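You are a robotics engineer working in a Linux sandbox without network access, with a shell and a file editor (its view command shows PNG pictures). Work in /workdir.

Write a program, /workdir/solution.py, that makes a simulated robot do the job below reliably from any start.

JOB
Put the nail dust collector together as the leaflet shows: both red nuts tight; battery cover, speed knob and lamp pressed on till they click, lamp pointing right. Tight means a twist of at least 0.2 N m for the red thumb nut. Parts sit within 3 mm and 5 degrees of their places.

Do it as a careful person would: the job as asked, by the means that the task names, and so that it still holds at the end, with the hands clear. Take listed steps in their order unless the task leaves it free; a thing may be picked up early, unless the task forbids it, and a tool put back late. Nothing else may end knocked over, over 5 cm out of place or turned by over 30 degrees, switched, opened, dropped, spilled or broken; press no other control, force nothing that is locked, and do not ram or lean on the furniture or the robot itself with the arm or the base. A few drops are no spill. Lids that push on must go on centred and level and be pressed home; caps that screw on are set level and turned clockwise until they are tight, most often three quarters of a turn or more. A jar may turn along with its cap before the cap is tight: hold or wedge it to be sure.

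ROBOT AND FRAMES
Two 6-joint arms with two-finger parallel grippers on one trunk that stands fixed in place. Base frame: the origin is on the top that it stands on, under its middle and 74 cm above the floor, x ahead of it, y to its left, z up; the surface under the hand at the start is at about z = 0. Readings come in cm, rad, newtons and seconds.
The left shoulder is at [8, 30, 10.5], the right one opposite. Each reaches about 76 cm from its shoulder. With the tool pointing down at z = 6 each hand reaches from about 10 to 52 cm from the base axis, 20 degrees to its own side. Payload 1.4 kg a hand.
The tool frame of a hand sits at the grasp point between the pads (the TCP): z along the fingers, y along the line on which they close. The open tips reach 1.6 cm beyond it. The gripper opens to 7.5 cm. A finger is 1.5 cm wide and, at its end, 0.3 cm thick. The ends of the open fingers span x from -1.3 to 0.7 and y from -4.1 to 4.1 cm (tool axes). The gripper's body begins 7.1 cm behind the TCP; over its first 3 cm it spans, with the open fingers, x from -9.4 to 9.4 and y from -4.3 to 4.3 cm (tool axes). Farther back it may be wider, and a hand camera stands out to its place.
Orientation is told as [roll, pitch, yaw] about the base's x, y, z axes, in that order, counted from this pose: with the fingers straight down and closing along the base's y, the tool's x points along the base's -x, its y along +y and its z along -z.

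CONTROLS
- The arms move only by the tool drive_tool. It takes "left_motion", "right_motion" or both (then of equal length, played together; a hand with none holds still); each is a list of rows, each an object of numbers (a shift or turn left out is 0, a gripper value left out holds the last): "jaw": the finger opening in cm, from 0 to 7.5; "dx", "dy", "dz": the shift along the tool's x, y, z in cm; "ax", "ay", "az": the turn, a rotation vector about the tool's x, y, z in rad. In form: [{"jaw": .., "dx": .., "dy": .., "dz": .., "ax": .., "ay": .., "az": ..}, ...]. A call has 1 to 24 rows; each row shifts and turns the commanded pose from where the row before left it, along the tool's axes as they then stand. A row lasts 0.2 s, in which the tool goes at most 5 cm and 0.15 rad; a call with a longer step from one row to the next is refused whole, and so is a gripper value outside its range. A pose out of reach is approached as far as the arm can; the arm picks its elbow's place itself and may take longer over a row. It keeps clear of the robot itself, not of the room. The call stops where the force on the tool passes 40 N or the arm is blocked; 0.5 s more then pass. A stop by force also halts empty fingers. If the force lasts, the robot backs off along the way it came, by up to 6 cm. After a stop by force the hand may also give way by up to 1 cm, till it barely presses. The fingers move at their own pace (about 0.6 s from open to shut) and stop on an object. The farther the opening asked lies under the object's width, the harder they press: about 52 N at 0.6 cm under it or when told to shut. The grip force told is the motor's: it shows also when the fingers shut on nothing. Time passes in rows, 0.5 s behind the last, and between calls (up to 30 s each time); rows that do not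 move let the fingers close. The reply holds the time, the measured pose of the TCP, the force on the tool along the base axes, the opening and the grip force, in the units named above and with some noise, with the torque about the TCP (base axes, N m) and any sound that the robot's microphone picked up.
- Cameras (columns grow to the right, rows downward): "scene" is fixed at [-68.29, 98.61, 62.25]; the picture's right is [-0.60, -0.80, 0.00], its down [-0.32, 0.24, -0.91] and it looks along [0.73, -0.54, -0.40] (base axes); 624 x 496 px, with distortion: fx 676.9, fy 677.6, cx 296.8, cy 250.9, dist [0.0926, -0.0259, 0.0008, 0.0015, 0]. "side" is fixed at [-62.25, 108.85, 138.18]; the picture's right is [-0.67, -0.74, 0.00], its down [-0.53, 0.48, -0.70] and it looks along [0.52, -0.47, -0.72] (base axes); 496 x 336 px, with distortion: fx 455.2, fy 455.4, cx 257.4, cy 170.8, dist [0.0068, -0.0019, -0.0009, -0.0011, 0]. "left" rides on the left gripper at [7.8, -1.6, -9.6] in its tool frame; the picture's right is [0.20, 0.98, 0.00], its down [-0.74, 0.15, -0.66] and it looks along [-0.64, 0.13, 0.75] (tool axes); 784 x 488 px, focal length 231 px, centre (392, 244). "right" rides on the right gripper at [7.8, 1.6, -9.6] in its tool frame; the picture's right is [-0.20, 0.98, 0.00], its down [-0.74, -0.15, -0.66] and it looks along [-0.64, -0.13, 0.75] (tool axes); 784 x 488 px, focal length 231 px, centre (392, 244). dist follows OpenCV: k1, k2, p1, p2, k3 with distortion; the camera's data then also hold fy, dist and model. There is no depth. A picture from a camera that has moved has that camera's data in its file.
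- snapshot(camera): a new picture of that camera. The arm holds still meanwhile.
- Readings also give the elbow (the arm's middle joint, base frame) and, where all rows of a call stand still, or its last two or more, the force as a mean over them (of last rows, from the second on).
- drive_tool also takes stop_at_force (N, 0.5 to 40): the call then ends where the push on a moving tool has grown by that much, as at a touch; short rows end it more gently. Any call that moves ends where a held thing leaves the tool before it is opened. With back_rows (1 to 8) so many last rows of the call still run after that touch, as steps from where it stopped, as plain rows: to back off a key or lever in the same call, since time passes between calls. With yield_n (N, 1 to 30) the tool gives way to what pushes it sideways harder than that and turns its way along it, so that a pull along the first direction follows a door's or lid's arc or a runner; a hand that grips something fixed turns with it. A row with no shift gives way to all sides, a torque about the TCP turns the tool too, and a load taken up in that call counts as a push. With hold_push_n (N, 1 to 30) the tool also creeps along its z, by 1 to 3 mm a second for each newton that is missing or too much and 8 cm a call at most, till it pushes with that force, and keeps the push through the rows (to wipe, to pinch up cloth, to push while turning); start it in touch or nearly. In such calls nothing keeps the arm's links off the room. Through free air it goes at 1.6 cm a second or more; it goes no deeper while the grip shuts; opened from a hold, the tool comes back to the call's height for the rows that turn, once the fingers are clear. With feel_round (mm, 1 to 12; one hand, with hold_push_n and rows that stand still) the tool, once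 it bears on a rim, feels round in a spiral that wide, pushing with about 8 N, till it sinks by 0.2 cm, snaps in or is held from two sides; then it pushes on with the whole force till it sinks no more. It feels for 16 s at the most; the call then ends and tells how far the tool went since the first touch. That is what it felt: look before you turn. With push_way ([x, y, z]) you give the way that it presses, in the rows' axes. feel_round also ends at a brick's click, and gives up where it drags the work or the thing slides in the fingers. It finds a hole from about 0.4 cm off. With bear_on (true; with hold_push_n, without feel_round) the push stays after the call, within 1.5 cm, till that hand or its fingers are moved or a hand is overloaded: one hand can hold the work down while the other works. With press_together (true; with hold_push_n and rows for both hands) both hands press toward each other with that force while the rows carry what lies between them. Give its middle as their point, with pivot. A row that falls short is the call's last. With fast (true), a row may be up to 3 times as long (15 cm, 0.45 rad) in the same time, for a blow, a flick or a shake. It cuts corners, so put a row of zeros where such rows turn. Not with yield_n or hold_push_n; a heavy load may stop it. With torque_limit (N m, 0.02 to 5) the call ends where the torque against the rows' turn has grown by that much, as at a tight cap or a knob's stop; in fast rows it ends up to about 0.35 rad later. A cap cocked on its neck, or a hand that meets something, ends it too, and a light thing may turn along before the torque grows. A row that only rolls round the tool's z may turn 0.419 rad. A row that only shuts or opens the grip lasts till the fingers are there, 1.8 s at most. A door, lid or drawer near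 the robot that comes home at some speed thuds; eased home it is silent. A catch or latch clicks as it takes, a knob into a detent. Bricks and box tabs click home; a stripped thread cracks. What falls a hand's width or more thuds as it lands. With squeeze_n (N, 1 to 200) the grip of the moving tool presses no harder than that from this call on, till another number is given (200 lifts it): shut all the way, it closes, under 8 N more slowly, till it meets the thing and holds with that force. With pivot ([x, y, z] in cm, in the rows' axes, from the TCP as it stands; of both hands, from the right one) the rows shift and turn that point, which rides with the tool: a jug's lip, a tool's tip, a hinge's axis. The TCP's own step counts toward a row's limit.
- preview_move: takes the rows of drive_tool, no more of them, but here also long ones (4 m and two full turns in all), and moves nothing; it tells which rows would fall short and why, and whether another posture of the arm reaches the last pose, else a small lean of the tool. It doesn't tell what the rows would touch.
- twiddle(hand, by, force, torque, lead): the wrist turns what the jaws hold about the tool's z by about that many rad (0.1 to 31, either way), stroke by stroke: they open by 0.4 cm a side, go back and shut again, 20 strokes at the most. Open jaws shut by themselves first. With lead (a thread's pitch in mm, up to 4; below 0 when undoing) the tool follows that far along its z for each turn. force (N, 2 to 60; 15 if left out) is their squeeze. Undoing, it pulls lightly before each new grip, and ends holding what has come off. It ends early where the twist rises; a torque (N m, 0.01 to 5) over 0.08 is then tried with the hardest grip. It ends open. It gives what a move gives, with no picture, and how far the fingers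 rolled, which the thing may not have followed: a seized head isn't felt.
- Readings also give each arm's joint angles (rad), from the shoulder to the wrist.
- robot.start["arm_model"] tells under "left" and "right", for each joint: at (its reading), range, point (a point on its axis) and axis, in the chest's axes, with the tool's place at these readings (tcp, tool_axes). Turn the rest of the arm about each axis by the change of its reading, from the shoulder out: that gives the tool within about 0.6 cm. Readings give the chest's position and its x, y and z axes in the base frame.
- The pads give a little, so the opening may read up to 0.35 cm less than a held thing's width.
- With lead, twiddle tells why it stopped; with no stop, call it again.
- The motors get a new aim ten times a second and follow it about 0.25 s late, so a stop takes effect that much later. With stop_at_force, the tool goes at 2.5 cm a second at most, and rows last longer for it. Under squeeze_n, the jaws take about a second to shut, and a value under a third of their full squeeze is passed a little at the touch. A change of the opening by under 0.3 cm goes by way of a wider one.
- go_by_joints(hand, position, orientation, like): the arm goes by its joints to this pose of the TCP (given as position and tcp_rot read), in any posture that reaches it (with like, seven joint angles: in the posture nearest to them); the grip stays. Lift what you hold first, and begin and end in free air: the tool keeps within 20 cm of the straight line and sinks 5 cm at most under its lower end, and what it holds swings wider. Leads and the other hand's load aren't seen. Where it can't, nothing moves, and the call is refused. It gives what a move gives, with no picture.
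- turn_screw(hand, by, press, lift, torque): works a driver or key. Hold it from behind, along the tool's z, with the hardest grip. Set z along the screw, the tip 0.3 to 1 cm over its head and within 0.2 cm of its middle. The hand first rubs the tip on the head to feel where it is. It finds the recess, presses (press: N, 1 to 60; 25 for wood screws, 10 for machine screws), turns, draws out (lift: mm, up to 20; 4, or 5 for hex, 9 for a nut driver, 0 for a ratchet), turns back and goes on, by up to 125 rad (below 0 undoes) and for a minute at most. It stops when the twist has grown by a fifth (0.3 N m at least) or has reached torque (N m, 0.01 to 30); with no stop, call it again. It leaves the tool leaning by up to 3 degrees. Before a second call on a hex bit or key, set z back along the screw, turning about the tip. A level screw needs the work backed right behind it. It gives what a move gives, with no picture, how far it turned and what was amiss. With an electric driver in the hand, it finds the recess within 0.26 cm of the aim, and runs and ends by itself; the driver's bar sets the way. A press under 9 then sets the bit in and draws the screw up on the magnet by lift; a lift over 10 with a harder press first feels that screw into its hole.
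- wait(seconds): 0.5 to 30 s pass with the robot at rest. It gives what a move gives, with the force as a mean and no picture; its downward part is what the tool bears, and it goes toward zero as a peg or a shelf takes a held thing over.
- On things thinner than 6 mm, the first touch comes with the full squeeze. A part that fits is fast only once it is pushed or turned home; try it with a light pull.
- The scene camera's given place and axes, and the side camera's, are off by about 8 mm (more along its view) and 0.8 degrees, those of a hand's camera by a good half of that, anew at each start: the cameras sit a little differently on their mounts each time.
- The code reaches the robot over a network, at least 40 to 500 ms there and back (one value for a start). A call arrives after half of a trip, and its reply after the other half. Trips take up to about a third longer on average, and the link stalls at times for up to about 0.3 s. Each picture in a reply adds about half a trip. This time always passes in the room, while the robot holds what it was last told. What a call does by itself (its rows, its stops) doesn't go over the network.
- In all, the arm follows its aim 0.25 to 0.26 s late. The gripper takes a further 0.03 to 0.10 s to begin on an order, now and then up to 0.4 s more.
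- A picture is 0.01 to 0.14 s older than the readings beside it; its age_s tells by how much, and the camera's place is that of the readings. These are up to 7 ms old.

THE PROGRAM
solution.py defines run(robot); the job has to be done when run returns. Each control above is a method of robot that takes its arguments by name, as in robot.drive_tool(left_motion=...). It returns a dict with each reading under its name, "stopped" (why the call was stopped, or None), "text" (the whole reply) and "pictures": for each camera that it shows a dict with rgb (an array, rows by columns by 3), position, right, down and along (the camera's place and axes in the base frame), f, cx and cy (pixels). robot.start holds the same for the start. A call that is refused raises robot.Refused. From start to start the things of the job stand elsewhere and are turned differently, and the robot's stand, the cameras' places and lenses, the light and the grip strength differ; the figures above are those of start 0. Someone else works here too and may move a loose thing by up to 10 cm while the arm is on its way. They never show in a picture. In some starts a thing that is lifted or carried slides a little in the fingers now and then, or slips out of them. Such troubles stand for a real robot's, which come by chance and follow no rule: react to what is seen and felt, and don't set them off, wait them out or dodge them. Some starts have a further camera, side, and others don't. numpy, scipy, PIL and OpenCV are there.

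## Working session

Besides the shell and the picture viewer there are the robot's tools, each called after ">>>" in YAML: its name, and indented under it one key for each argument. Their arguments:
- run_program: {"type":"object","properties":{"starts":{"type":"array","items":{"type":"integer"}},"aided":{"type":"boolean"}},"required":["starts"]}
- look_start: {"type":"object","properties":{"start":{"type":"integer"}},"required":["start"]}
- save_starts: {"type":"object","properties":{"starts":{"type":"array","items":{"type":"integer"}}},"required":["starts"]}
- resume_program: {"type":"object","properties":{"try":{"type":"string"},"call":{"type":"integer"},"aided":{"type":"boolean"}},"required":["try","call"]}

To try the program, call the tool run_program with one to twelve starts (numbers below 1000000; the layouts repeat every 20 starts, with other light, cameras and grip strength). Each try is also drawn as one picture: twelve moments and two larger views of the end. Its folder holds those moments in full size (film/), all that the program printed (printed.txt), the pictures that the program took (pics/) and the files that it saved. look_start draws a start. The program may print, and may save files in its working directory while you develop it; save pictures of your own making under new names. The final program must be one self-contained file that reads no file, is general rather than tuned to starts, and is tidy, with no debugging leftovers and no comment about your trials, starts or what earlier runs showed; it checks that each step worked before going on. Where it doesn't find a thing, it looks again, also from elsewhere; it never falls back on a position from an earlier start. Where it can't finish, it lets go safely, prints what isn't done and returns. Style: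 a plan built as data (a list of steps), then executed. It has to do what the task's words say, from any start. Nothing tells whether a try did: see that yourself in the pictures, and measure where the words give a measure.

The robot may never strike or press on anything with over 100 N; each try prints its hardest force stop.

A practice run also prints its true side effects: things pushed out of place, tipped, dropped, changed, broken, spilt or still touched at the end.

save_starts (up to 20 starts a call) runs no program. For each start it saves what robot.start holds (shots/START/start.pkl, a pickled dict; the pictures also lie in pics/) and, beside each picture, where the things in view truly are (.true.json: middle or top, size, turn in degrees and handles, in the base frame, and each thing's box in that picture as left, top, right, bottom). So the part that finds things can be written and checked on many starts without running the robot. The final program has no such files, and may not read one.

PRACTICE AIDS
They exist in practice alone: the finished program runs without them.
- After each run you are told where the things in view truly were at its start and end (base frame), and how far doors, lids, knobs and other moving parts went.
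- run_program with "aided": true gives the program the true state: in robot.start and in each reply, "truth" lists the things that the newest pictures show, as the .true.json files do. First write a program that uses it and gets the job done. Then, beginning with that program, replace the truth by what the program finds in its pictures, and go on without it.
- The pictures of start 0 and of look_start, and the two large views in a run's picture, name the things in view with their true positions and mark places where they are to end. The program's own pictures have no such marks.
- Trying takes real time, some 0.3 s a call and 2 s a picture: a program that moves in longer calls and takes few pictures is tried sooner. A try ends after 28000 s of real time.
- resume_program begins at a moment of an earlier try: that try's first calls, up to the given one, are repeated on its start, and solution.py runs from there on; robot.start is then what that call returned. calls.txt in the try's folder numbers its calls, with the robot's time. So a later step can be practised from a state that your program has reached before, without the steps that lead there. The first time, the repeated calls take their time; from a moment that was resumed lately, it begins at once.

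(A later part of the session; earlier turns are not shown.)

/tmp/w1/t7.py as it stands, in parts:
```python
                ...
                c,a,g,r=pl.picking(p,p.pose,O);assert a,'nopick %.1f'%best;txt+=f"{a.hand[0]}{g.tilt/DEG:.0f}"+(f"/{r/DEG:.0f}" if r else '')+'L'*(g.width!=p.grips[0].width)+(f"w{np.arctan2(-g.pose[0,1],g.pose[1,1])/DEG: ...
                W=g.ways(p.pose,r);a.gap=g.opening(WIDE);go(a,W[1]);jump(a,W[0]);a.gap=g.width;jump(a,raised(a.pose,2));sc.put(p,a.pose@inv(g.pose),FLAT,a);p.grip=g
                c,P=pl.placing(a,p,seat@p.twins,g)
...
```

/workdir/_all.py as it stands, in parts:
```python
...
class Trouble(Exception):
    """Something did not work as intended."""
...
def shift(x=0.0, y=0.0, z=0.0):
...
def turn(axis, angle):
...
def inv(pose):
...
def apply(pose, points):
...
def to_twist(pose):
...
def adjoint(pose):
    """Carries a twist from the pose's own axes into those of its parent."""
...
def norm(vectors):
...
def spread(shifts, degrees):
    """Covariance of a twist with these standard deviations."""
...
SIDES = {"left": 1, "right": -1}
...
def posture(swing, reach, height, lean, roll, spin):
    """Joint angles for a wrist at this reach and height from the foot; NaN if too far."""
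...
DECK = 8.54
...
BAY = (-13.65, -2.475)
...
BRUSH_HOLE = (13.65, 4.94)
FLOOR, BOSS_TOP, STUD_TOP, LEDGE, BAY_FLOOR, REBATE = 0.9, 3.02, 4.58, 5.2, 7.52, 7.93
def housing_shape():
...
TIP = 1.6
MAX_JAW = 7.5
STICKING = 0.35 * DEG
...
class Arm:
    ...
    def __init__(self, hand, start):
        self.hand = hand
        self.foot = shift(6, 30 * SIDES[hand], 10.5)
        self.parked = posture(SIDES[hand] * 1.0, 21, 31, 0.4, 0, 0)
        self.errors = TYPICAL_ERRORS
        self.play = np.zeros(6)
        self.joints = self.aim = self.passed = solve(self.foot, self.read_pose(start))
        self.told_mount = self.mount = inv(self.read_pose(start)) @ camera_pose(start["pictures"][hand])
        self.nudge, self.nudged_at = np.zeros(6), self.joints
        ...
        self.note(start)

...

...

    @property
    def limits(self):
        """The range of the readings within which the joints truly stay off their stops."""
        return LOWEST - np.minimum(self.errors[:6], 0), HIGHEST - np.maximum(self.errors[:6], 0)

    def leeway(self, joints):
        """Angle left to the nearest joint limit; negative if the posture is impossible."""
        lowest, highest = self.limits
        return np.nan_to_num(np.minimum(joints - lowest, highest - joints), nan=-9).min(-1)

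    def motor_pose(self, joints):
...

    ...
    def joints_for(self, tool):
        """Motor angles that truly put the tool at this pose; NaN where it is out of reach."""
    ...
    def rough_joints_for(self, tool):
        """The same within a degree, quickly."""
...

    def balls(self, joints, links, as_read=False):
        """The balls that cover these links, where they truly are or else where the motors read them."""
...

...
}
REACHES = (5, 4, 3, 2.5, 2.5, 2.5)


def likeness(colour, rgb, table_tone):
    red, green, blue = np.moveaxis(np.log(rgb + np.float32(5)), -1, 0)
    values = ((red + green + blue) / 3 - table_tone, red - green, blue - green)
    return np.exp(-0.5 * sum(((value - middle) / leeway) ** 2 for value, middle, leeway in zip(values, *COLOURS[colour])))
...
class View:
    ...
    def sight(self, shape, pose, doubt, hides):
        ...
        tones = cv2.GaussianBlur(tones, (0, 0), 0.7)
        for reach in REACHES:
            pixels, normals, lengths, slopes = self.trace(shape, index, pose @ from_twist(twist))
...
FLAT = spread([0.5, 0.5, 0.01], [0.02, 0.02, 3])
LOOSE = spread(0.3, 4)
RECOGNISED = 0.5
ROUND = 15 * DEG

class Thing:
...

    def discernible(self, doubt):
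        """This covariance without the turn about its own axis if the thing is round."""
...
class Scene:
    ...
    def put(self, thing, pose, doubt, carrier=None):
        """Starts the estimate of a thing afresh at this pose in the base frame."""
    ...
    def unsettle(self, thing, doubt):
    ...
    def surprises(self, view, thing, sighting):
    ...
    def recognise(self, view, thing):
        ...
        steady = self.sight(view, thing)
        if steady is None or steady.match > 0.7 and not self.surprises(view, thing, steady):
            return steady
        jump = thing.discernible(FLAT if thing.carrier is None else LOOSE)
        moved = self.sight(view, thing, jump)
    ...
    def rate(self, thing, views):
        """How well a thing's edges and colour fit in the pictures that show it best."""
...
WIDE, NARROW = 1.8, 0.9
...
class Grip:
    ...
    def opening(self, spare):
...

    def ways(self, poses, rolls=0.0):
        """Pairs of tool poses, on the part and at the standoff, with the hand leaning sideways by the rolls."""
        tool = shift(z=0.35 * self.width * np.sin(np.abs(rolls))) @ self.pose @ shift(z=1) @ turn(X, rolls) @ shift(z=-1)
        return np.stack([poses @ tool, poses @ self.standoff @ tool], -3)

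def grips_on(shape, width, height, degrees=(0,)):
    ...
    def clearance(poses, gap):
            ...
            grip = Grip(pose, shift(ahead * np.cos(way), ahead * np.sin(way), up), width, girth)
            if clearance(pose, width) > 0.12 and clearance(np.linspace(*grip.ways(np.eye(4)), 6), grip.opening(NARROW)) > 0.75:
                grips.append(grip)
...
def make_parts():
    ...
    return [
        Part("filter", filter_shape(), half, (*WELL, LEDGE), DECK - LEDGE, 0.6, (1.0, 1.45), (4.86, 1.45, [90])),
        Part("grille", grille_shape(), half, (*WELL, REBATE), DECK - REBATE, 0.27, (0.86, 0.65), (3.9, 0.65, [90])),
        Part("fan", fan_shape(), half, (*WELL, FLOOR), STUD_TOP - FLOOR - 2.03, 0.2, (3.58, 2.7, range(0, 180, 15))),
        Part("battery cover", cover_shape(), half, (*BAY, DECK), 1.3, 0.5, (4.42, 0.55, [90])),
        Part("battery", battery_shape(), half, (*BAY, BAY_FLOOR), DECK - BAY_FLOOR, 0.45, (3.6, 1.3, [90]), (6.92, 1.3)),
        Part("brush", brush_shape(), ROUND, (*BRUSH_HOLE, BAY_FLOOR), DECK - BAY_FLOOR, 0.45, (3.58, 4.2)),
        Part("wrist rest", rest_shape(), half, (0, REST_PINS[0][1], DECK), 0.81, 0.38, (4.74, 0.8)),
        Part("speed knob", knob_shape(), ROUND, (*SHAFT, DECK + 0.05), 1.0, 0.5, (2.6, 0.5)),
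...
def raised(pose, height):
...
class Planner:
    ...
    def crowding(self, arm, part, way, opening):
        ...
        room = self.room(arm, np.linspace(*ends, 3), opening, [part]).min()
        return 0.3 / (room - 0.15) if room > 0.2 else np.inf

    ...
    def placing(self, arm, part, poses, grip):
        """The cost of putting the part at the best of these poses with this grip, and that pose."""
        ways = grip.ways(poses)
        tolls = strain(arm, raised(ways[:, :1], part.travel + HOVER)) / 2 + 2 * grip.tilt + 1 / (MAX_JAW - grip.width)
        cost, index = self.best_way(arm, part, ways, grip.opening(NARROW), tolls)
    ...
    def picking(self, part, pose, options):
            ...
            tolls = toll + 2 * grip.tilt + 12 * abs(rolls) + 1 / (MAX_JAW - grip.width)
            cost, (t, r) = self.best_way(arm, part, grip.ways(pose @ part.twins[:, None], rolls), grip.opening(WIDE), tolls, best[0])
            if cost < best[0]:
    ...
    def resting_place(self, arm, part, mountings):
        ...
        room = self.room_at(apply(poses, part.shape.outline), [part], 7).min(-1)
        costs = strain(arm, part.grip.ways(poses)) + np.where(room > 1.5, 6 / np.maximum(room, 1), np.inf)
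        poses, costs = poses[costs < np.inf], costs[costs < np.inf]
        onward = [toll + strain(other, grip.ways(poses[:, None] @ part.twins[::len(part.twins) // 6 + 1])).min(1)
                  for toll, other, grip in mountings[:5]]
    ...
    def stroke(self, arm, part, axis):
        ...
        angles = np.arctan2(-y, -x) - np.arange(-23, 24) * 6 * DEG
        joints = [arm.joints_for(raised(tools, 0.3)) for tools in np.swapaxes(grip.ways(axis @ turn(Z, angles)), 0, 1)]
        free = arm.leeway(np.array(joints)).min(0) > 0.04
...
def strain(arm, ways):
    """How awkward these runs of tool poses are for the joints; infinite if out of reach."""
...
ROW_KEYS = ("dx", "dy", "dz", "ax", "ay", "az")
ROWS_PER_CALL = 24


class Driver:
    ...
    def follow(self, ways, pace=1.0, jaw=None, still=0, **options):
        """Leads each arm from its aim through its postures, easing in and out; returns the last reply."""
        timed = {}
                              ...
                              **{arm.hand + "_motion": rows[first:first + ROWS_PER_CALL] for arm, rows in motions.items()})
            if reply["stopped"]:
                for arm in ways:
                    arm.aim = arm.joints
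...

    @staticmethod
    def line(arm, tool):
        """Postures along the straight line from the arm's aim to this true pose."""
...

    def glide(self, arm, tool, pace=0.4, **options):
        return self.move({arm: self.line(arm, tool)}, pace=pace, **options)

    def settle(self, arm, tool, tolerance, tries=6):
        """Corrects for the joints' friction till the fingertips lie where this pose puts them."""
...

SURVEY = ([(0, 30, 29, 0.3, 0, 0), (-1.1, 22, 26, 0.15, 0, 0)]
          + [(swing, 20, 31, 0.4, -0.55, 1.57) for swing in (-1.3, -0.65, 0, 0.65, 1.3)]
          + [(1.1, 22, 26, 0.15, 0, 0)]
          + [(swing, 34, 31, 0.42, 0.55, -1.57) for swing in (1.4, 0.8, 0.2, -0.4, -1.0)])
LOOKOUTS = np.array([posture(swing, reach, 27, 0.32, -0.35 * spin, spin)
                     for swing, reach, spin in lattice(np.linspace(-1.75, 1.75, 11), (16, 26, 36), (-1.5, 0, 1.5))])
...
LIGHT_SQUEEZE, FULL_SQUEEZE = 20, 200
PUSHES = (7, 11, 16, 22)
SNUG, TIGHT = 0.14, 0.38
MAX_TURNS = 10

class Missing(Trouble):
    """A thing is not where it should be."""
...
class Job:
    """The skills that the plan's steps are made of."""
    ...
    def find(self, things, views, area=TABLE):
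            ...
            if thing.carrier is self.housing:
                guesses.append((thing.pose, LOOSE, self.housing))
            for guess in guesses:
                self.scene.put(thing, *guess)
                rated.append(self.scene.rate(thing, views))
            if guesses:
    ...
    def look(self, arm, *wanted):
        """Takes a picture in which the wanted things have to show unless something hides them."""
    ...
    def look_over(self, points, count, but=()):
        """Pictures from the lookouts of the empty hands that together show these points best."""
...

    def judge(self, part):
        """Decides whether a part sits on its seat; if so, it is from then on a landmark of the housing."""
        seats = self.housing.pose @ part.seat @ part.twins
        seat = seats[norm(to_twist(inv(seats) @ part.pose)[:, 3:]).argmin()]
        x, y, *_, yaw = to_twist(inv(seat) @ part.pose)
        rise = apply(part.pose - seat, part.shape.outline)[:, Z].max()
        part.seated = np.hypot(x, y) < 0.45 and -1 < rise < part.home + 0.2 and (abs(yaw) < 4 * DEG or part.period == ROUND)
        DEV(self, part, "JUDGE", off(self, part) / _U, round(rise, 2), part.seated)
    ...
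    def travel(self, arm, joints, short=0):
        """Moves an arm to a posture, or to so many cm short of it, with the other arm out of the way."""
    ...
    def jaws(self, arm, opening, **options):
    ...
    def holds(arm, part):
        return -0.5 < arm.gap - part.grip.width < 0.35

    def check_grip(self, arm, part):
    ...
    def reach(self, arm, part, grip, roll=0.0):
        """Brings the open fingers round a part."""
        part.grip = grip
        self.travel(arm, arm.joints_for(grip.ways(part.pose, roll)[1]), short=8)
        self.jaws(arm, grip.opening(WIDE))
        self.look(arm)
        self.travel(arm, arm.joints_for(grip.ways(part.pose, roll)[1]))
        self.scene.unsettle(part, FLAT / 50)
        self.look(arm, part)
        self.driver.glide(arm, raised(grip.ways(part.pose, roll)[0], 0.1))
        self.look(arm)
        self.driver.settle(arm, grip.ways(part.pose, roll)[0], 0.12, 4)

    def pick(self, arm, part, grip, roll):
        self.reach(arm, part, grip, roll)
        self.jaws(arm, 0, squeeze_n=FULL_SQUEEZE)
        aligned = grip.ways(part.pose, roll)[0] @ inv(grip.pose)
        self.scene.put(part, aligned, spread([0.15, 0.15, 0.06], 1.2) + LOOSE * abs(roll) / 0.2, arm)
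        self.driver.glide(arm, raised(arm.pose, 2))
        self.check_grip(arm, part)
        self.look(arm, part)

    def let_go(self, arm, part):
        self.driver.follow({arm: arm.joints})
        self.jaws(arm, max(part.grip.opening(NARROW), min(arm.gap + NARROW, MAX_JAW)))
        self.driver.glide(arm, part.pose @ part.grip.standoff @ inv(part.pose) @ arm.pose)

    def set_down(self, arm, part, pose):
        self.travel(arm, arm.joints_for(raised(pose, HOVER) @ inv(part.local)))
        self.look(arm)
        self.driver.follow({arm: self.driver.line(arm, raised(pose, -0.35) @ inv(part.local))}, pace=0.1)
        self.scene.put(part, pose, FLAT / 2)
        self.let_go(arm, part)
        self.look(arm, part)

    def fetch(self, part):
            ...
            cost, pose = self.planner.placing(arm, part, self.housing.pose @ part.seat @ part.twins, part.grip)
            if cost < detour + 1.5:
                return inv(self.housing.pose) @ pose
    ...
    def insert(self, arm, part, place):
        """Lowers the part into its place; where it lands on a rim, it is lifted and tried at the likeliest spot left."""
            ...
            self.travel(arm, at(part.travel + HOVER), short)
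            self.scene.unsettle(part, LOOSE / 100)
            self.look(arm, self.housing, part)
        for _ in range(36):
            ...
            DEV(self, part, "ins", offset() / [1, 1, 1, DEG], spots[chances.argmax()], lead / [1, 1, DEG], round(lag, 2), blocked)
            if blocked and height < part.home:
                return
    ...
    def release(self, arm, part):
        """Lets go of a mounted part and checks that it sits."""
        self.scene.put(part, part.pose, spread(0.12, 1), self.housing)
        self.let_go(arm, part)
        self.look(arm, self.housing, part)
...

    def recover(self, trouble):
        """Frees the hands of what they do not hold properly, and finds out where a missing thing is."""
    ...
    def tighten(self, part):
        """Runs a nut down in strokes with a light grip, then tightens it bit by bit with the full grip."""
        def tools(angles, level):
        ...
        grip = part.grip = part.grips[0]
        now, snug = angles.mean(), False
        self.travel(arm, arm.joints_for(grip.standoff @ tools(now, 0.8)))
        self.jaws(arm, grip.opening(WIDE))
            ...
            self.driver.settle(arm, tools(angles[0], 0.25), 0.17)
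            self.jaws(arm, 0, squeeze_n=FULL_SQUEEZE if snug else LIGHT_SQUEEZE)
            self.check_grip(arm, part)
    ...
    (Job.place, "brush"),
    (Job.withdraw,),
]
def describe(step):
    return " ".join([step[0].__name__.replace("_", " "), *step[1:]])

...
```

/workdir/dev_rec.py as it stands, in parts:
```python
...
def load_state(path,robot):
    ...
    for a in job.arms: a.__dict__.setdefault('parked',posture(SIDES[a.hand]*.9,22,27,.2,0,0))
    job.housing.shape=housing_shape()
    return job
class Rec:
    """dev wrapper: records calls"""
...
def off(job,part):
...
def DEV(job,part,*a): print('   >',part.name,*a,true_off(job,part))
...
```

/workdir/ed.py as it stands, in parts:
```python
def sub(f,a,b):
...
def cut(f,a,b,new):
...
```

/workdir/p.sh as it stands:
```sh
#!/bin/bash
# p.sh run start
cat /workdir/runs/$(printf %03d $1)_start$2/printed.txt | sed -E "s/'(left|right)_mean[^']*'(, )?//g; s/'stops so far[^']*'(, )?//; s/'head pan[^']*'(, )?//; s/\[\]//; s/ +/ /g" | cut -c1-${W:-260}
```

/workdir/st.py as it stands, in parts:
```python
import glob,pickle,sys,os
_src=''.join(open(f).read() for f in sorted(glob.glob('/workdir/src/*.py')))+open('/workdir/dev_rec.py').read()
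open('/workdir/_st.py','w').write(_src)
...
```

```bash
cd /workdir && pkill -f t7.py; cp -r src src_bak29 && python - <<'E'
from ed import *
sub('e',"for reach in REACHES:","for reach in (4, 3, 2.5, 2.5, 2.5):")
sub('e',"REACHES = (5, 4, 3, 2.5, 2.5, 2.5)\n\n\ndef likeness(","\n\ndef likeness(")
# arm
sub('d','''    def balls(self, joints, links''','''    def eased(self, tool):
        """This pose, leaning outwards about the fingertips as far as the wrist's range demands."""
        swing, _, _, pitch, _, _ = np.moveaxis(np.nan_to_num(self.rough_joints_for(tool)), -1, 0)
        pivot = shift(*np.moveaxis(tool[..., :3, :] @ [0, 0, TIP, 1], -1, 0)) @ turn(Z, swing)
        return pivot @ turn(Y, np.clip(1.8 * (self.limits[1][3] - 0.055 - pitch), -0.2, 0)) @ inv(pivot) @ tool

    def balls(self, joints, links''')
# scene
sub('f',"LOOSE = spread(0.3, 4)\n","LOOSE = spread(0.3, 4)\nSLIDING = spread([0.3, 0.06, 0.4], [2, 5, 2])\n")
sub('f','''    def discernible(self, doubt):''','''    @property
    def looseness(self):
        """Covariance of the twist by which it may move unawares on what carries it."""
        if isinstance(self.carrier, Arm):
            return adjoint(inv(self.local)) @ SLIDING @ adjoint(inv(self.local)).T
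        return FLAT if self.carrier is None else LOOSE

    def discernible(self, doubt):''')
sub('f','''        if steady is None or steady.match > 0.7 and not self.surprises(view, thing, steady):
            return steady
        jump = thing.discernible(FLAT if thing.carrier is None else LOOSE)''','''        enough = 0.85 if thing.carrier is view.arm else 0.7
        if steady is None or steady.match > enough and not self.surprises(view, thing, steady):
            return steady
        jump = thing.discernible(thing.looseness)''')
# parts
sub('h','''    def ways(self, poses, rolls=0.0):
        """Pairs of tool poses, on the part and at the standoff, with the hand leaning sideways by the rolls."""
        tool = shift(z=0.35 * self.width * np.sin(np.abs(rolls))) @ self.pose @ shift(z=1) @ turn(X, rolls) @ shift(z=-1)
        return np.stack([poses @ tool, poses @ self.standoff @ tool], -3)''','''    def rolled(self, rolls):
        """The tool's pose on the part with the hand leaning sideways."""
        return shift(z=0.35 * self.width * np.sin(np.abs(rolls))) @ self.pose @ shift(z=1) @ turn(X, rolls) @ shift(z=-1)

    def ways(self, arm, poses, rolls=0.0):
        """Pairs of tool poses, on the part and at the standoff, for a part at these poses."""
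        return np.stack([poses @ self.rolled(rolls), arm.eased(poses @ self.standoff @ self.rolled(rolls))], -3)''')
sub('h',"clearance(np.linspace(*grip.ways(np.eye(4)), 6), grip.opening(NARROW))","clearance(np.linspace(pose, grip.standoff @ pose, 6), grip.opening(NARROW))")
sub('h',"DECK - LEDGE, 0.6,","DECK - LEDGE, 0.45,")
sub('h',"DECK - REBATE, 0.27,","DECK - REBATE, 0.12,")
sub('h',"(*BAY, BAY_FLOOR), DECK - BAY_FLOOR, 0.45,","(*BAY, BAY_FLOOR), DECK - BAY_FLOOR, 0.3,")
sub('h',"(*BRUSH_HOLE, BAY_FLOOR), DECK - BAY_FLOOR, 0.45,","(*BRUSH_HOLE, BAY_FLOOR), DECK - BAY_FLOOR, 0.3,")
sub('h',"0.81, 0.38,","0.81, 0.17,")
# planner
sub('i',"return 0.3 / (room - 0.15) if room > 0.2 else np.inf","return 0.3 / max(room - 0.15, 0.05) + 30 * max(0.2 - room, 0) if room > -0.15 else np.inf")
sub('i',"        ways = grip.ways(poses)\n","        ways = grip.ways(arm, poses)\n")
sub('i',"grip.ways(pose @ part.twins[:, None], rolls)","grip.ways(arm, pose @ part.twins[:, None], rolls)")
sub('i',"strain(arm, part.grip.ways(poses))","strain(arm, part.grip.ways(arm, poses))")
sub('i',"grip.ways(poses[:, None] @","grip.ways(other, poses[:, None] @")
sub('i',"grip.ways(axis @ turn(Z, angles))","grip.ways(arm, axis @ turn(Z, angles))")
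# driver
sub('j','easing in and out; returns the last reply."""','easing in and out; returns what stopped it, if anything."""')
cut('j','''            if reply["stopped"]:
                for arm in ways:''','''    @staticmethod
    def line''','''            shortfalls = re.findall(r"short by ([\\d.]+) cm and ([\\d.]+) rad", reply["text"])
            if reply["stopped"] or any(float(cm) + HAND_LENGTH * float(rad) > 0.6 for cm, rad in shortfalls):
                for arm in ways:
                    arm.aim = arm.joints
                return reply["stopped"] or "the robot holds the arm back"
        return None

    def move(self, ways, **options):
        """The same through free air, where being stopped or held back is trouble and that place is shunned from then on."""
        hindrance = self.follow(ways, **options)
        for arm in ways:
            lag = to_twist(inv(arm.motor_pose(arm.joints)) @ arm.motor_pose(arm.aim))
            if norm(lag[:3]) + HAND_LENGTH * norm(lag[3:]) > 2.5:
                hindrance = "something is in the %s arm's way" % arm.hand
                self.follow({arm: arm.joints})
            arm.aim = np.clip(arm.aim, arm.joints - 2 * STICKING, arm.joints + 2 * STICKING)
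            if hindrance:
                arm.blocked = np.vstack([arm.blocked, arm.joints])
        if hindrance:
            raise Trouble(hindrance)

''')
sub('j',"ROWS_PER_CALL = 24\n","ROWS_PER_CALL = 24\nHAND_LENGTH = 25\n")
sub('j','''    def glide(self, arm, tool, pace=0.4, **options):
        return self.move({arm: self.line(arm, tool)}, pace=pace, **options)''','''    def glide(self, arm, tool):
        self.move({arm: self.line(arm, tool)}, pace=0.4)''')
# job
sub('k',"(-1.1, 22, 26, 0.15, 0, 0)","(-1.1, 22, 25, 0.19, 0, 0)")
sub('k',"[(1.1, 22, 26, 0.15, 0, 0)]","[(1.1, 22, 25, 0.19, 0, 0)]")
sub('k',"(swing, 20, 31, 0.4, -0.55, 1.57)","(swing, 20, 30.5, 0.41, -0.55, 1.57)")
sub('d',"posture(SIDES[hand] * 1.0, 21, 31, 0.4, 0, 0)","posture(SIDES[hand] * 1.0, 21, 30.5, 0.41, 0, 0)")
sub('k',"SNUG, TIGHT = 0.14, 0.38\n","SNUG, TIGHT, VERY_TIGHT = 0.15, 0.31, 0.44\nSEATED = spread(0.12, [1, 1, 1.5])\n")
sub('k',"guesses.append((thing.pose, LOOSE, self.housing))","guesses += [(thing.pose, LOOSE, self.housing), (self.nearest_seat(thing), SEATED, self.housing)]")
sub('k',"rated.append(self.scene.rate(thing, views))","rated.append(self.scene.rate(thing, views) * (1.1 if guess[1] is SEATED else 1))")
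sub('k','''    def judge(self, part):''','''    def nearest_seat(self, part):
        seats = self.housing.pose @ part.seat @ part.twins
        return seats[norm(to_twist(inv(seats) @ part.pose)[:, 3:]).argmin()]

    def judge(self, part):''')
sub('k','''        seats = self.housing.pose @ part.seat @ part.twins
        seat = seats[norm(to_twist(inv(seats) @ part.pose)[:, 3:]).argmin()]
''','''        seat = self.nearest_seat(part)
''')
sub('k',"-1 < rise < part.home + 0.2","-1 < rise < part.home + 0.3")
sub('k',"return -0.5 < arm.gap - part.grip.width < 0.35","return arm.squeeze > 8 and part.grip.width - 0.5 < arm.gap < 1.1 * part.grip.width + 0.3")
cut('k','''        part.grip = grip
        self.travel(arm, arm.joints_for(grip.ways''','''    def set_down''','''        part.grip = grip
        self.travel(arm, arm.joints_for(grip.ways(arm, part.pose, roll)[1]), short=8)
        self.jaws(arm, grip.opening(WIDE))
        self.look(arm)
        self.travel(arm, arm.joints_for(grip.ways(arm, part.pose, roll)[1]))
        self.scene.unsettle(part, FLAT / 50)
        self.look(arm, part)
        self.driver.glide(arm, raised(part.pose @ grip.rolled(roll), 0.1))
        self.look(arm)
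        self.driver.settle(arm, part.pose @ grip.rolled(roll), 0.12, 4)

    def pick(self, arm, part, grip, roll):
        """Lifts a part; in a hand that leans sideways it may stay level or lean along."""
        self.reach(arm, part, grip, roll)
        self.jaws(arm, 0, squeeze_n=FULL_SQUEEZE)
        halfway = grip.rolled(roll / 2) @ inv(grip.pose)
        doubt = spread([0.15, 0.15, 0.06], 1.2) + 2 * abs(roll) * LOOSE + np.outer(*[to_twist(halfway)] * 2)
        self.scene.put(part, part.pose @ halfway, doubt, arm)
        self.driver.glide(arm, arm.eased(raised(arm.pose, 2)))
        self.check_grip(arm, part)
        self.look(arm, part)

    def let_go(self, arm, part):
        self.driver.follow({arm: arm.joints})
        self.jaws(arm, max(part.grip.opening(NARROW), min(arm.gap + NARROW, MAX_JAW)))
        self.driver.glide(arm, arm.eased(part.pose @ part.grip.standoff @ inv(part.pose) @ arm.pose))

''')
sub('k',"if cost < detour + 1.5:","if cost < detour + 1.5 and abs(part.local[Y, Z]) < 0.1:")
sub('k','''            self.scene.unsettle(part, LOOSE / 100)
            self.look(arm, self.housing, part)''','''            self.check_grip(arm, part)
            self.scene.unsettle(part, part.looseness / 100)
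            self.look(arm, self.housing, part)''')
sub('k','''                self.scene.unsettle(part, LOOSE / 100)
                self.look(arm)''','''                self.scene.unsettle(part, part.looseness / 100)
                self.look(arm)''')
sub('k',"if blocked and height < part.home:","if blocked and height < part.home + min(0.03 * pecks, 0.45 * (part.travel - part.home)):")
sub('k','''        self.scene.put(part, part.pose, spread(0.12, 1), self.housing)
''','''        seat = self.nearest_seat(part)
        self.scene.put(part, raised(seat, max(min((part.pose - seat)[Z, 3], part.home - 0.2), 0)), SEATED, self.housing)
''')
sub('k',"        now, snug = angles.mean(), False\n","        now = angles.mean()\n")
cut('k','''            self.jaws(arm, 0, squeeze_n=FULL_SQUEEZE if snug''',None,'''            self.jaws(arm, 0, squeeze_n=FULL_SQUEEZE)
            self.check_grip(arm, part)
            if self.screw(arm, arm.joints_for(tools(angles[1:], 0.1))):
                self.scene.put(part, self.housing.pose @ part.seat, SEATED, self.housing)
                return self.release(arm, part)
            now = angles[-1]
            DEV(self, part, "stroke", stroke, arm.torque, arm.squeeze)
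        raise Trouble("the %s does not get tight" % part.name)

    def inspect(self, *parts):
        """Makes sure that these parts are still on, putting back what has come off."""
        for part in parts:
            (self.press_on if part in self.pressed else self.place)(part)
        views = self.look_over(np.vstack([apply(part.pose, part.shape.spots) for part in parts]), 3, parts)
        for part in parts:
            DEV(self, part, "rate", self.scene.rate(part, views))
            if self.scene.rate(part, views) < 0.15:
                raise Missing(part)
''')
sub('k','''    def recover(self, trouble):''','''    def screw(self, arm, way):
        """Makes a stroke, step by step while the nut resists and else with a light grip; tells whether it is tight."""
        torques = [0]
        for k, joints in enumerate(way):
            self.driver.follow({arm: joints})
            torques.append(arm.torque[Z])
            if torques[-1] > VERY_TIGHT or min(torques[-4:]) > TIGHT:
                return True
            if torques[-1] < SNUG:
                self.driver.follow({arm: way[k:]}, jaw=0, squeeze_n=LIGHT_SQUEEZE)
                break
        return False

    def recover(self, trouble):''')
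sub('k','"""Runs a nut down in strokes with a light grip, then tightens it bit by bit with the full grip."""','"""Turns a nut down stroke by stroke till it is tight."""')
sub('l','''    (Job.withdraw,),''','''    (Job.inspect, "grille", "battery cover", "speed knob", "wrist rest", "lamp", "brush"),
    (Job.withdraw,),''')
sub('l','''return " ".join([step[0].__name__.replace("_", " "), *step[1:]])''','''return ("%s %s" % (step[0].__name__.replace("_", " "), ", ".join(step[1:]))).strip()''')
sub('dev_rec.py',"    job.housing.shape=housing_shape()\n","    job.housing.shape=housing_shape()\n    for a in job.arms: a.__dict__.setdefault('blocked',np.zeros((0,6)))\n")
s=open('t7.py').read().replace('g.ways(','g.ways(a,').replace('raised(a.pose,2)','a.eased(raised(a.pose,2))');open('t7.py','w').write(s)
s=open('t29.py').read().replace('g.ways(','g.ways(a,');open('t29.py','w').write(s)
E
python - <<'E'
import sys;sys.path.insert(0,'/workdir')
from dev import *
print(LOOKOUTS[:,3].max(),[round(posture(*s)[3],2) for s in SURVEY])
E
(ERR=2 python t7.py 0 4 > /tmp/o1 2>&1 & ERR=2 python t7.py 13 1 7 > /tmp/o2 2>&1; wait; cat /tmp/o1 /tmp/o2);  W=170 bash p.sh 28 51 | sed -n '/=== STEP 6/,/=== STEP 7/p' | sed -E 's/housing.*(filter [^|]*).*/\1/' | head -40
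```

```text
1.427329446592276 [np.float64(1.43), np.float64(1.4), np.float64(1.41), np.float64(1.41), np.float64(1.41), np.float64(1.41), np.float64(1.41), np.float64(1.4), np.float64(1.42), np.float64(1.42), np.float64(1.42), np.float64(1.42), np.float64(1.42)]
  zero [array([-2.03, -0.96, -1.83]), array([-1.66, -0.84, -0.77])]
0 22 fan l0 0.7|nut r34 2.2 S126|nut r0~l0 0.9 S126|fil l0 1.0|gri l21L 1.5|bat l14 1.8|cov r0~l7 1.5 P0|kno l0 1.6 P0|res r28(8)~l0 2.9|lam r21w-0 1.7 P0|bru l28 1.7
  zero [array([ 4.68,  0.52,  0.32]), array([-1.12,  1.30, -6.09])]
4 26 fan l0 0.9|nut r16~l0 0.9 S198|nut l21 1.5 S66|fil l0 0.8|gri l14 1.2|bat r28 2.2|cov r28 2.0 P0|kno r0~l14 1.5 P0|res l0 1.5|lam r0w180(10)~l28w-0(8) 6.8 P28|bru l21 1.4
  zero [array([-0.23,  0.59, -2.07]), array([ 3.31,  0.67,  0.83])]
13 34 fan r0 0.7|nut r0 1.0 S102|nut r32/-6(16) 2.4 S150|fil r0 0.9|gri l34 2.0|bat r0 1.7|cov r0 1.6 P0|kno r0 1.2 P0|res r34 2.5|lam r32w135(7)~l28w-0 1.8 P0|bru r0 1.9
  zero [array([ 0.19,  1.29, -0.01]), array([ 1.73,  1.23, -2.14])]
1 15 fan l0 0.8|nut l0 0.9 S144|nut r39 2.6 S108|fil l0 0.9|gri l0 1.1|bat r8~l0 1.5|cov l21 1.7 P0|kno l7 1.3 P0|res r7~l0 1.9|lam r14w-0~l8w-150 1.7 P0|bru r39 1.9
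  zero [array([ 4.68,  0.52,  0.32]), array([ 4.68,  0.52,  0.32])]
7 17 fan l0 0.7|nut l34 2.0 S138|nut l0 0.9 S114|fil l0 0.9|gri l0 1.1|bat r39(7)~l0 1.5|cov l21 1.7 P0|kno l7 1.2 P0|res r24(7)~l0 1.9|lam r8w-165~l8w-135 1.7 P0|bru l14 1.6
=== STEP 6 place filter cpu 87
STATE s6 call 335
 > filter PICK left 14 0 1.0 T[-37.91 -10.58] z-5.20 yaw-5 tilt0
 #336 t705.4 r [ 25.16 -50.04 28.26] F [1.7, -2.6, 4.7] [0.05, -0.01, 0.1] g 3.37 0.0 
 #337 t707.1 r [ 18.68 -49.87 24.37] F [2.8, -2.0, 4.3] [0.07, 0.08, 0.0] g 3.37 0.1 
 #338 t709.9 l [ 27.32 36.56 14.33] F [0.5, 1.1, 2.0] [-0.08, 0.02, -0.08] g 3.48 0.1 
 #339 t711.0 l [ 27.31 36.57 14.33] F [0.2, 0.0, 0.6] [-0.01, 0.01, 0.0] g 2.77 0.1 
 look #340 nudge [-0.01 0.00 -0.01 0.24 -0.11 -0.09] filter 0.64/0.55/1541[-0.18 -0.09 -0.00 0.01 0.00 -8.48]
 #341 t713.4 l [ 27.32 35.26 6.05] F [-0.4, 0.4, 1.0] [-0.06, 0.02, 0.02] g 2.77 0.0 
 look #342 nudge [ 0.02 -0.04 -0.00 0.04 -0.05 0.05] filter 0.72/0.60/1826[-0.08 0.07 -0.00 0.00 0.00 -0.08]| grille 0.94/0.68/142
 #343 t715.4 l [ 27.23 35.15 3.99] F [1.0, 1.2, 0.9] [-0.06, 0.02, 0.01] g 2.77 0.1 
 look #344 nudge [ 0.01 -0.02 0.01 -0.06 -0.07 -0.00] filter 0.74/0.60/1997
 #345 t716.7 l [ 27.05 35.07 3.47] F [1.8, 1.3, 1.2] [-0.03, 0.05, -0.06] g 2.77 0.1 
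 #346 t717.8 l [ 27.05 35.10 3.48] F [0.7, 0.6, 1.1] [0.01, 0.05, 0.01] g 1.07 51.2 {'squeeze_n': 200} 
 #347 t719.2 l [ 26.86 35.19 5.22] F [0.1, 0.6, -1.5] [-0.02, -0.06, 0.03] g 1.07 50.8 
 look #348 nudge [-0.00 0.00 -0.00 -0.00 -0.00 -0.00] filter 0.82/0.55/1890[-0.13 0.01 0.00 -0.12 0.13 0.04]| grille 0.93/0.50/65
 #349 t725.4 l [41.14 -4.03 20.30] F [-5.1, 5.7, -6.8] [-0.35, -0.33, 0.02] g 1.07 50.7 
 #350 t726.5 l [41.89 -5.37 20.53] F [5.6, -4.3, 0.5] [-0.4, -0.37, -0.01] g 1.07 51.9 
numpy/linalg/_linalg.py:2431: RuntimeWarning: invalid value encountered in 
 r = _umath_linalg.det(a, signature=signature)
Traceback (most recent call last):
 File "solution.py", line 1842, in dev_steps
 try: ok=perform(job,PLAN[k])
 ~~~~~~~^^^^^^^^^^^^^
 File "solution.py", line 1745, in perform
 skill(job, *(job.parts[name] for name in names))
 ~~~~~^^^^^^^^^^^^^^^^^^^^^^^^^^^^^^^^^^^^^^^^^^^
 File "solution.py", line 1659, in place
 self.release(self.mount(part), part)
 ~~~~~~~~~~^^^^^^
 File "solution.py", line 1608, in mount
 self.insert(part.carrier, part, place)
 ~~~~~~~~~~~^^^^^^^^^^^^^^^^^^^^^^^^^^^
 File "solution.py", line 1582, in insert
 self.look(arm, self.housing, part)
 ~~~~~~~~~^^^^^^^^^^^^^^^^^^^^^^^^^
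 File "solution.py", line 1813, in _dev_look
 try: r=_look(s,arm,*a,**k)
 ~~~~~^^^^^^^^^^^^^^
 File "solution.py", line 1425, in look
```

```bash
cd /workdir && cat src/*.py dev_rec.py x14.py > solution.py && python -c "import ast;ast.parse(open('solution.py').read())" && wc src/*.py && cat x14.py && cat dev_rec.py && cat src/l_plan.py
```

```text
   98   362  2778 src/a_geometry.py
   58   416  2773 src/b_kinematics.py
  215  1274 10249 src/c_shapes.py
  161  1152  8482 src/d_arm.py
  205  1306 10725 src/e_vision.py
  198  1207 10205 src/f_scene.py
   78   467  4405 src/g_finder.py
   83   535  4135 src/h_parts.py
  197  1282 10623 src/i_planner.py
   99   569  5162 src/j_driver.py
  388  2002 18896 src/k_job.py
   55   151  1574 src/l_plan.py
 1835 10723 90007 total
ATTEMPTS=3
def run(robot):
    R=Rec(robot);job=Job(R)
    dev_steps(job,range(len(PLAN)))


import pickle as _pk, time as _tm, traceback as _tb, os as _os, sys as _sys, types as _ty
cv2.setNumThreads(1)
np.set_printoptions(precision=2,suppress=True,linewidth=220,floatmode='fixed',sign=' ')
_U=np.array([1,1,1,DEG,DEG,DEG])
class _P(_pk.Pickler):
    def persistent_id(s,o):
        if isinstance(o,Rec): return 'robot'
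        if isinstance(o,(type,_ty.FunctionType)) and o.__module__==Rec.__module__ and globals().get(o.__name__) is o: return o.__name__
class _L(_pk.Unpickler):
    def persistent_load(s,k): return s.robot if k=='robot' else globals()[k]
def save_state(job,name):
    with open(name+'.pkl','wb') as f: _P(f).dump(job)
    print('STATE',name,'call',job.driver.robot.n)
def load_state(path,robot):
    l=_L(open(path,'rb'));l.robot=robot;job=l.load()
    for t in job.scene.things: t.__dict__.setdefault('found',t.local is not None);t.__dict__.setdefault('seated',t.carrier is job.housing)
    job.__dict__.setdefault('pressed',set());job.driver.__dict__.setdefault('clicks',[])
    for a in job.arms: a.note(robot.start)
    if not robot.start.get('pictures') or len(robot.start['pictures'])<2: robot.start=dict(robot.start,pictures=_pk.load(open('/workdir/shots/0/start.pkl','rb'))['pictures'])
    for p in make_parts():
        q=job.parts[p.name];q.__dict__={**p.__dict__,**{k:v for k,v in q.__dict__.items() if k in('local','carrier','grip','seated','found')}}
    for a in job.arms: a.__dict__.setdefault('parked',posture(SIDES[a.hand]*.9,22,27,.2,0,0))
    job.housing.shape=housing_shape()
    for a in job.arms: a.__dict__.setdefault('blocked',np.zeros((0,6)))
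    return job
class Rec:
    """dev wrapper: records calls"""
    def __init__(s,robot): s._r=robot; s.start=robot.start; s.Refused=robot.Refused; s.n=0; s.truth=None; s.f=open('log.pkl','wb'); _pk.dump(s.start,s.f)
    def __getattr__(s,name):
        if name.startswith('_'): raise AttributeError(name)
        def f(**k):
            s.n+=1
            try: o=getattr(s._r,name)(**k)
            except s.Refused as e: _pk.dump((name,k,str(e)),s.f); print('REFUSED',e); raise
            _pk.dump((name,k,o if s.n<42 else {a:b for a,b in o.items() if a!='pictures'}),s.f);s.f.flush();s.truth=o.get('truth') or s.truth
            if name!='snapshot':
                h=k.get('hand') or ('left' if 'left_motion' in k else 'right')
                std=('_position:','_tcp_rot:','_force:','_ft_torque:','_finger_gap:','_joint angles:','_elbow:','chest ','joints allow')
                extra=[l for l in o['text'].split('\n') if not l.startswith('t:') and not any(x in l for x in std)]
                print(f"  #{s.n} t{o['t']} {h[0]}",np.array(o[h+'_position']),'F',o[h+'_force'],o[h+'_ft_torque'],'g',o[h+'_finger_gap'],o[h+'_gripper_force'],{a:b for a,b in k.items() if 'motion' not in a} or '',o['stopped'] or '',extra or '')
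            return o
        return f
_look=Job.look
def _dev_look(s,arm,*a,**k):
    before={t:t.pose for t in s.scene.known()}
    pic=s.driver.picture
    keep=[]
    s.driver.picture=lambda arm:(keep.append(pic(arm)),keep[-1])[1]
    err=None
    try: r=_look(s,arm,*a,**k)
    except Trouble as e: err=e
    finally: del s.driver.picture
    n=s.driver.robot.n;v=keep[-1]
    print(f' look #{n}','nudge',v.nudge/_U,'|'.join(f" {t.name.split()[-1]} {x.match:.2f}/{x.tint:.2f}/{x.length:.0f}"+(str(to_twist(inv(before[t])@t.pose)/_U) if t in before and t.local is not None and (t.carrier is arm or norm((before[t]-t.pose)[:3,3])>.05) else '') for t,x in s.scene.last.items() if x))
    with open('looks.pkl','ab') as f: _pk.dump(dict(n=n,f=v.focal,balls=v.balls,hand=arm.hand,camera=v.camera,tool=v.tool,joints=v.joints,play=v.play,gap=arm.gap,poses={t.name:t.pose for t in s.scene.known()},held=[t.name for t in s.scene.known() if t.carrier is arm],jpg=cv2.imencode('.png',v.rgb[:,:,::-1])[1],truth=s.driver.robot.truth),f)
    if err: raise err
    return r
Job.look=_dev_look
def true_rel(job,name):
    T=job.driver.robot.truth or []
    print('  TRUE',[(t['name'],t['centre'],t['yaw'],t['tilt'],t['foot_top_z'],{k:v for k,v in t.items() if k not in('name','centre','yaw','tilt','foot_top_z','size','box')} or '') for t in T if name.split()[-1] in t['name'] or 'housing' in t['name']])
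def off(job,part):
    rel=inv(job.housing.pose@part.seat)@part.pose@part.twins
    tw=to_twist(rel);return tw[norm(tw[:,3:]).argmin()]
def true_off(job,part):
    T=job.driver.robot.truth or []
    key={'battery':'battery pack'}.get(part.name,part.name.split()[-1])
    H=[t for t in T if 'housing' in t['name']];P=[t for t in T if key in t['name']]
    if not P or part.local is None or not hasattr(part,'seat'): return ''
    p=min(P,key=lambda t:norm(np.array(t['centre'])-part.pose[:3,3]))
    if not H: return f"{p['centre']} tilt {p['tilt']}"
    h=H[0];d=turn(Z,-h['yaw']*DEG)[:2,:2]@(np.array(p['centre'])-h['centre'])[:2]-part.seat[:2,3]-[1.66*(key=='lamp'),0]
    return f"T{d} z{p['foot_top_z'][0]-part.seat[2,3]:.2f} yaw{wrap(p['yaw']-h['yaw'],360):.0f} tilt{p['tilt']}"
def DEV(job,part,*a): print('   >',part.name,*a,true_off(job,part))
def dev_steps(job,ks,stop=False):
    res=[]
    for k in ks:
        print('=== STEP',k,describe(PLAN[k]),'cpu',round(_tm.process_time()));save_state(job,f's{k}')
        try: ok=perform(job,PLAN[k])
        except Exception as e: _tb.print_exc(file=_sys.stdout);ok=False
        if not ok:
            res.append(describe(PLAN[k]));print('=== FAILED',k);save_state(job,f'fail{k}')
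            if stop: break
            try: job.recover(None);job.withdraw()
            except Exception as e: _tb.print_exc(file=_sys.stdout);break
    save_state(job,'end');print(' '*2500);print('FAILED' if res else 'ALL OK',res)


# ---------------------------------------------------------------- the plan

ATTEMPTS = 6
PLAN = [
    (Job.survey,),
    (Job.place, "fan"),
    (Job.place, "first nut"),
    (Job.tighten, "first nut"),
    (Job.place, "second nut"),
    (Job.tighten, "second nut"),
    (Job.place, "filter"),
    (Job.place, "grille"),
    (Job.place, "battery"),
    (Job.press_on, "battery cover"),
    (Job.press_on, "speed knob"),
    (Job.place, "wrist rest"),
    (Job.press_on, "lamp"),
    (Job.place, "brush"),
    (Job.inspect, "grille", "battery cover", "speed knob", "wrist rest", "lamp", "brush"),
    (Job.withdraw,),
]


def describe(step):
    return ("%s %s" % (step[0].__name__.replace("_", " "), ", ".join(step[1:]))).strip()


def perform(job, step):
    """Does a step, recovering from trouble and trying again; tells whether it worked."""
    skill, *names = step
    trouble = None
    for _ in range(ATTEMPTS):
        try:
            if trouble:
                job.recover(trouble)
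            skill(job, *(job.parts[name] for name in names))
            return True
        except Trouble as error:
            print("%s: %s" % (describe(step), error))
            trouble = error
    return False


def run(robot):
    job = Job(robot)
    for number, step in enumerate(PLAN):
        if not perform(job, step):
            with suppress(Trouble):
                job.recover(None)
            perform(job, PLAN[-1])
            print("Not done:", "; ".join(map(describe, PLAN[number:])))
            return
    print("The dust collector is put together.")
```

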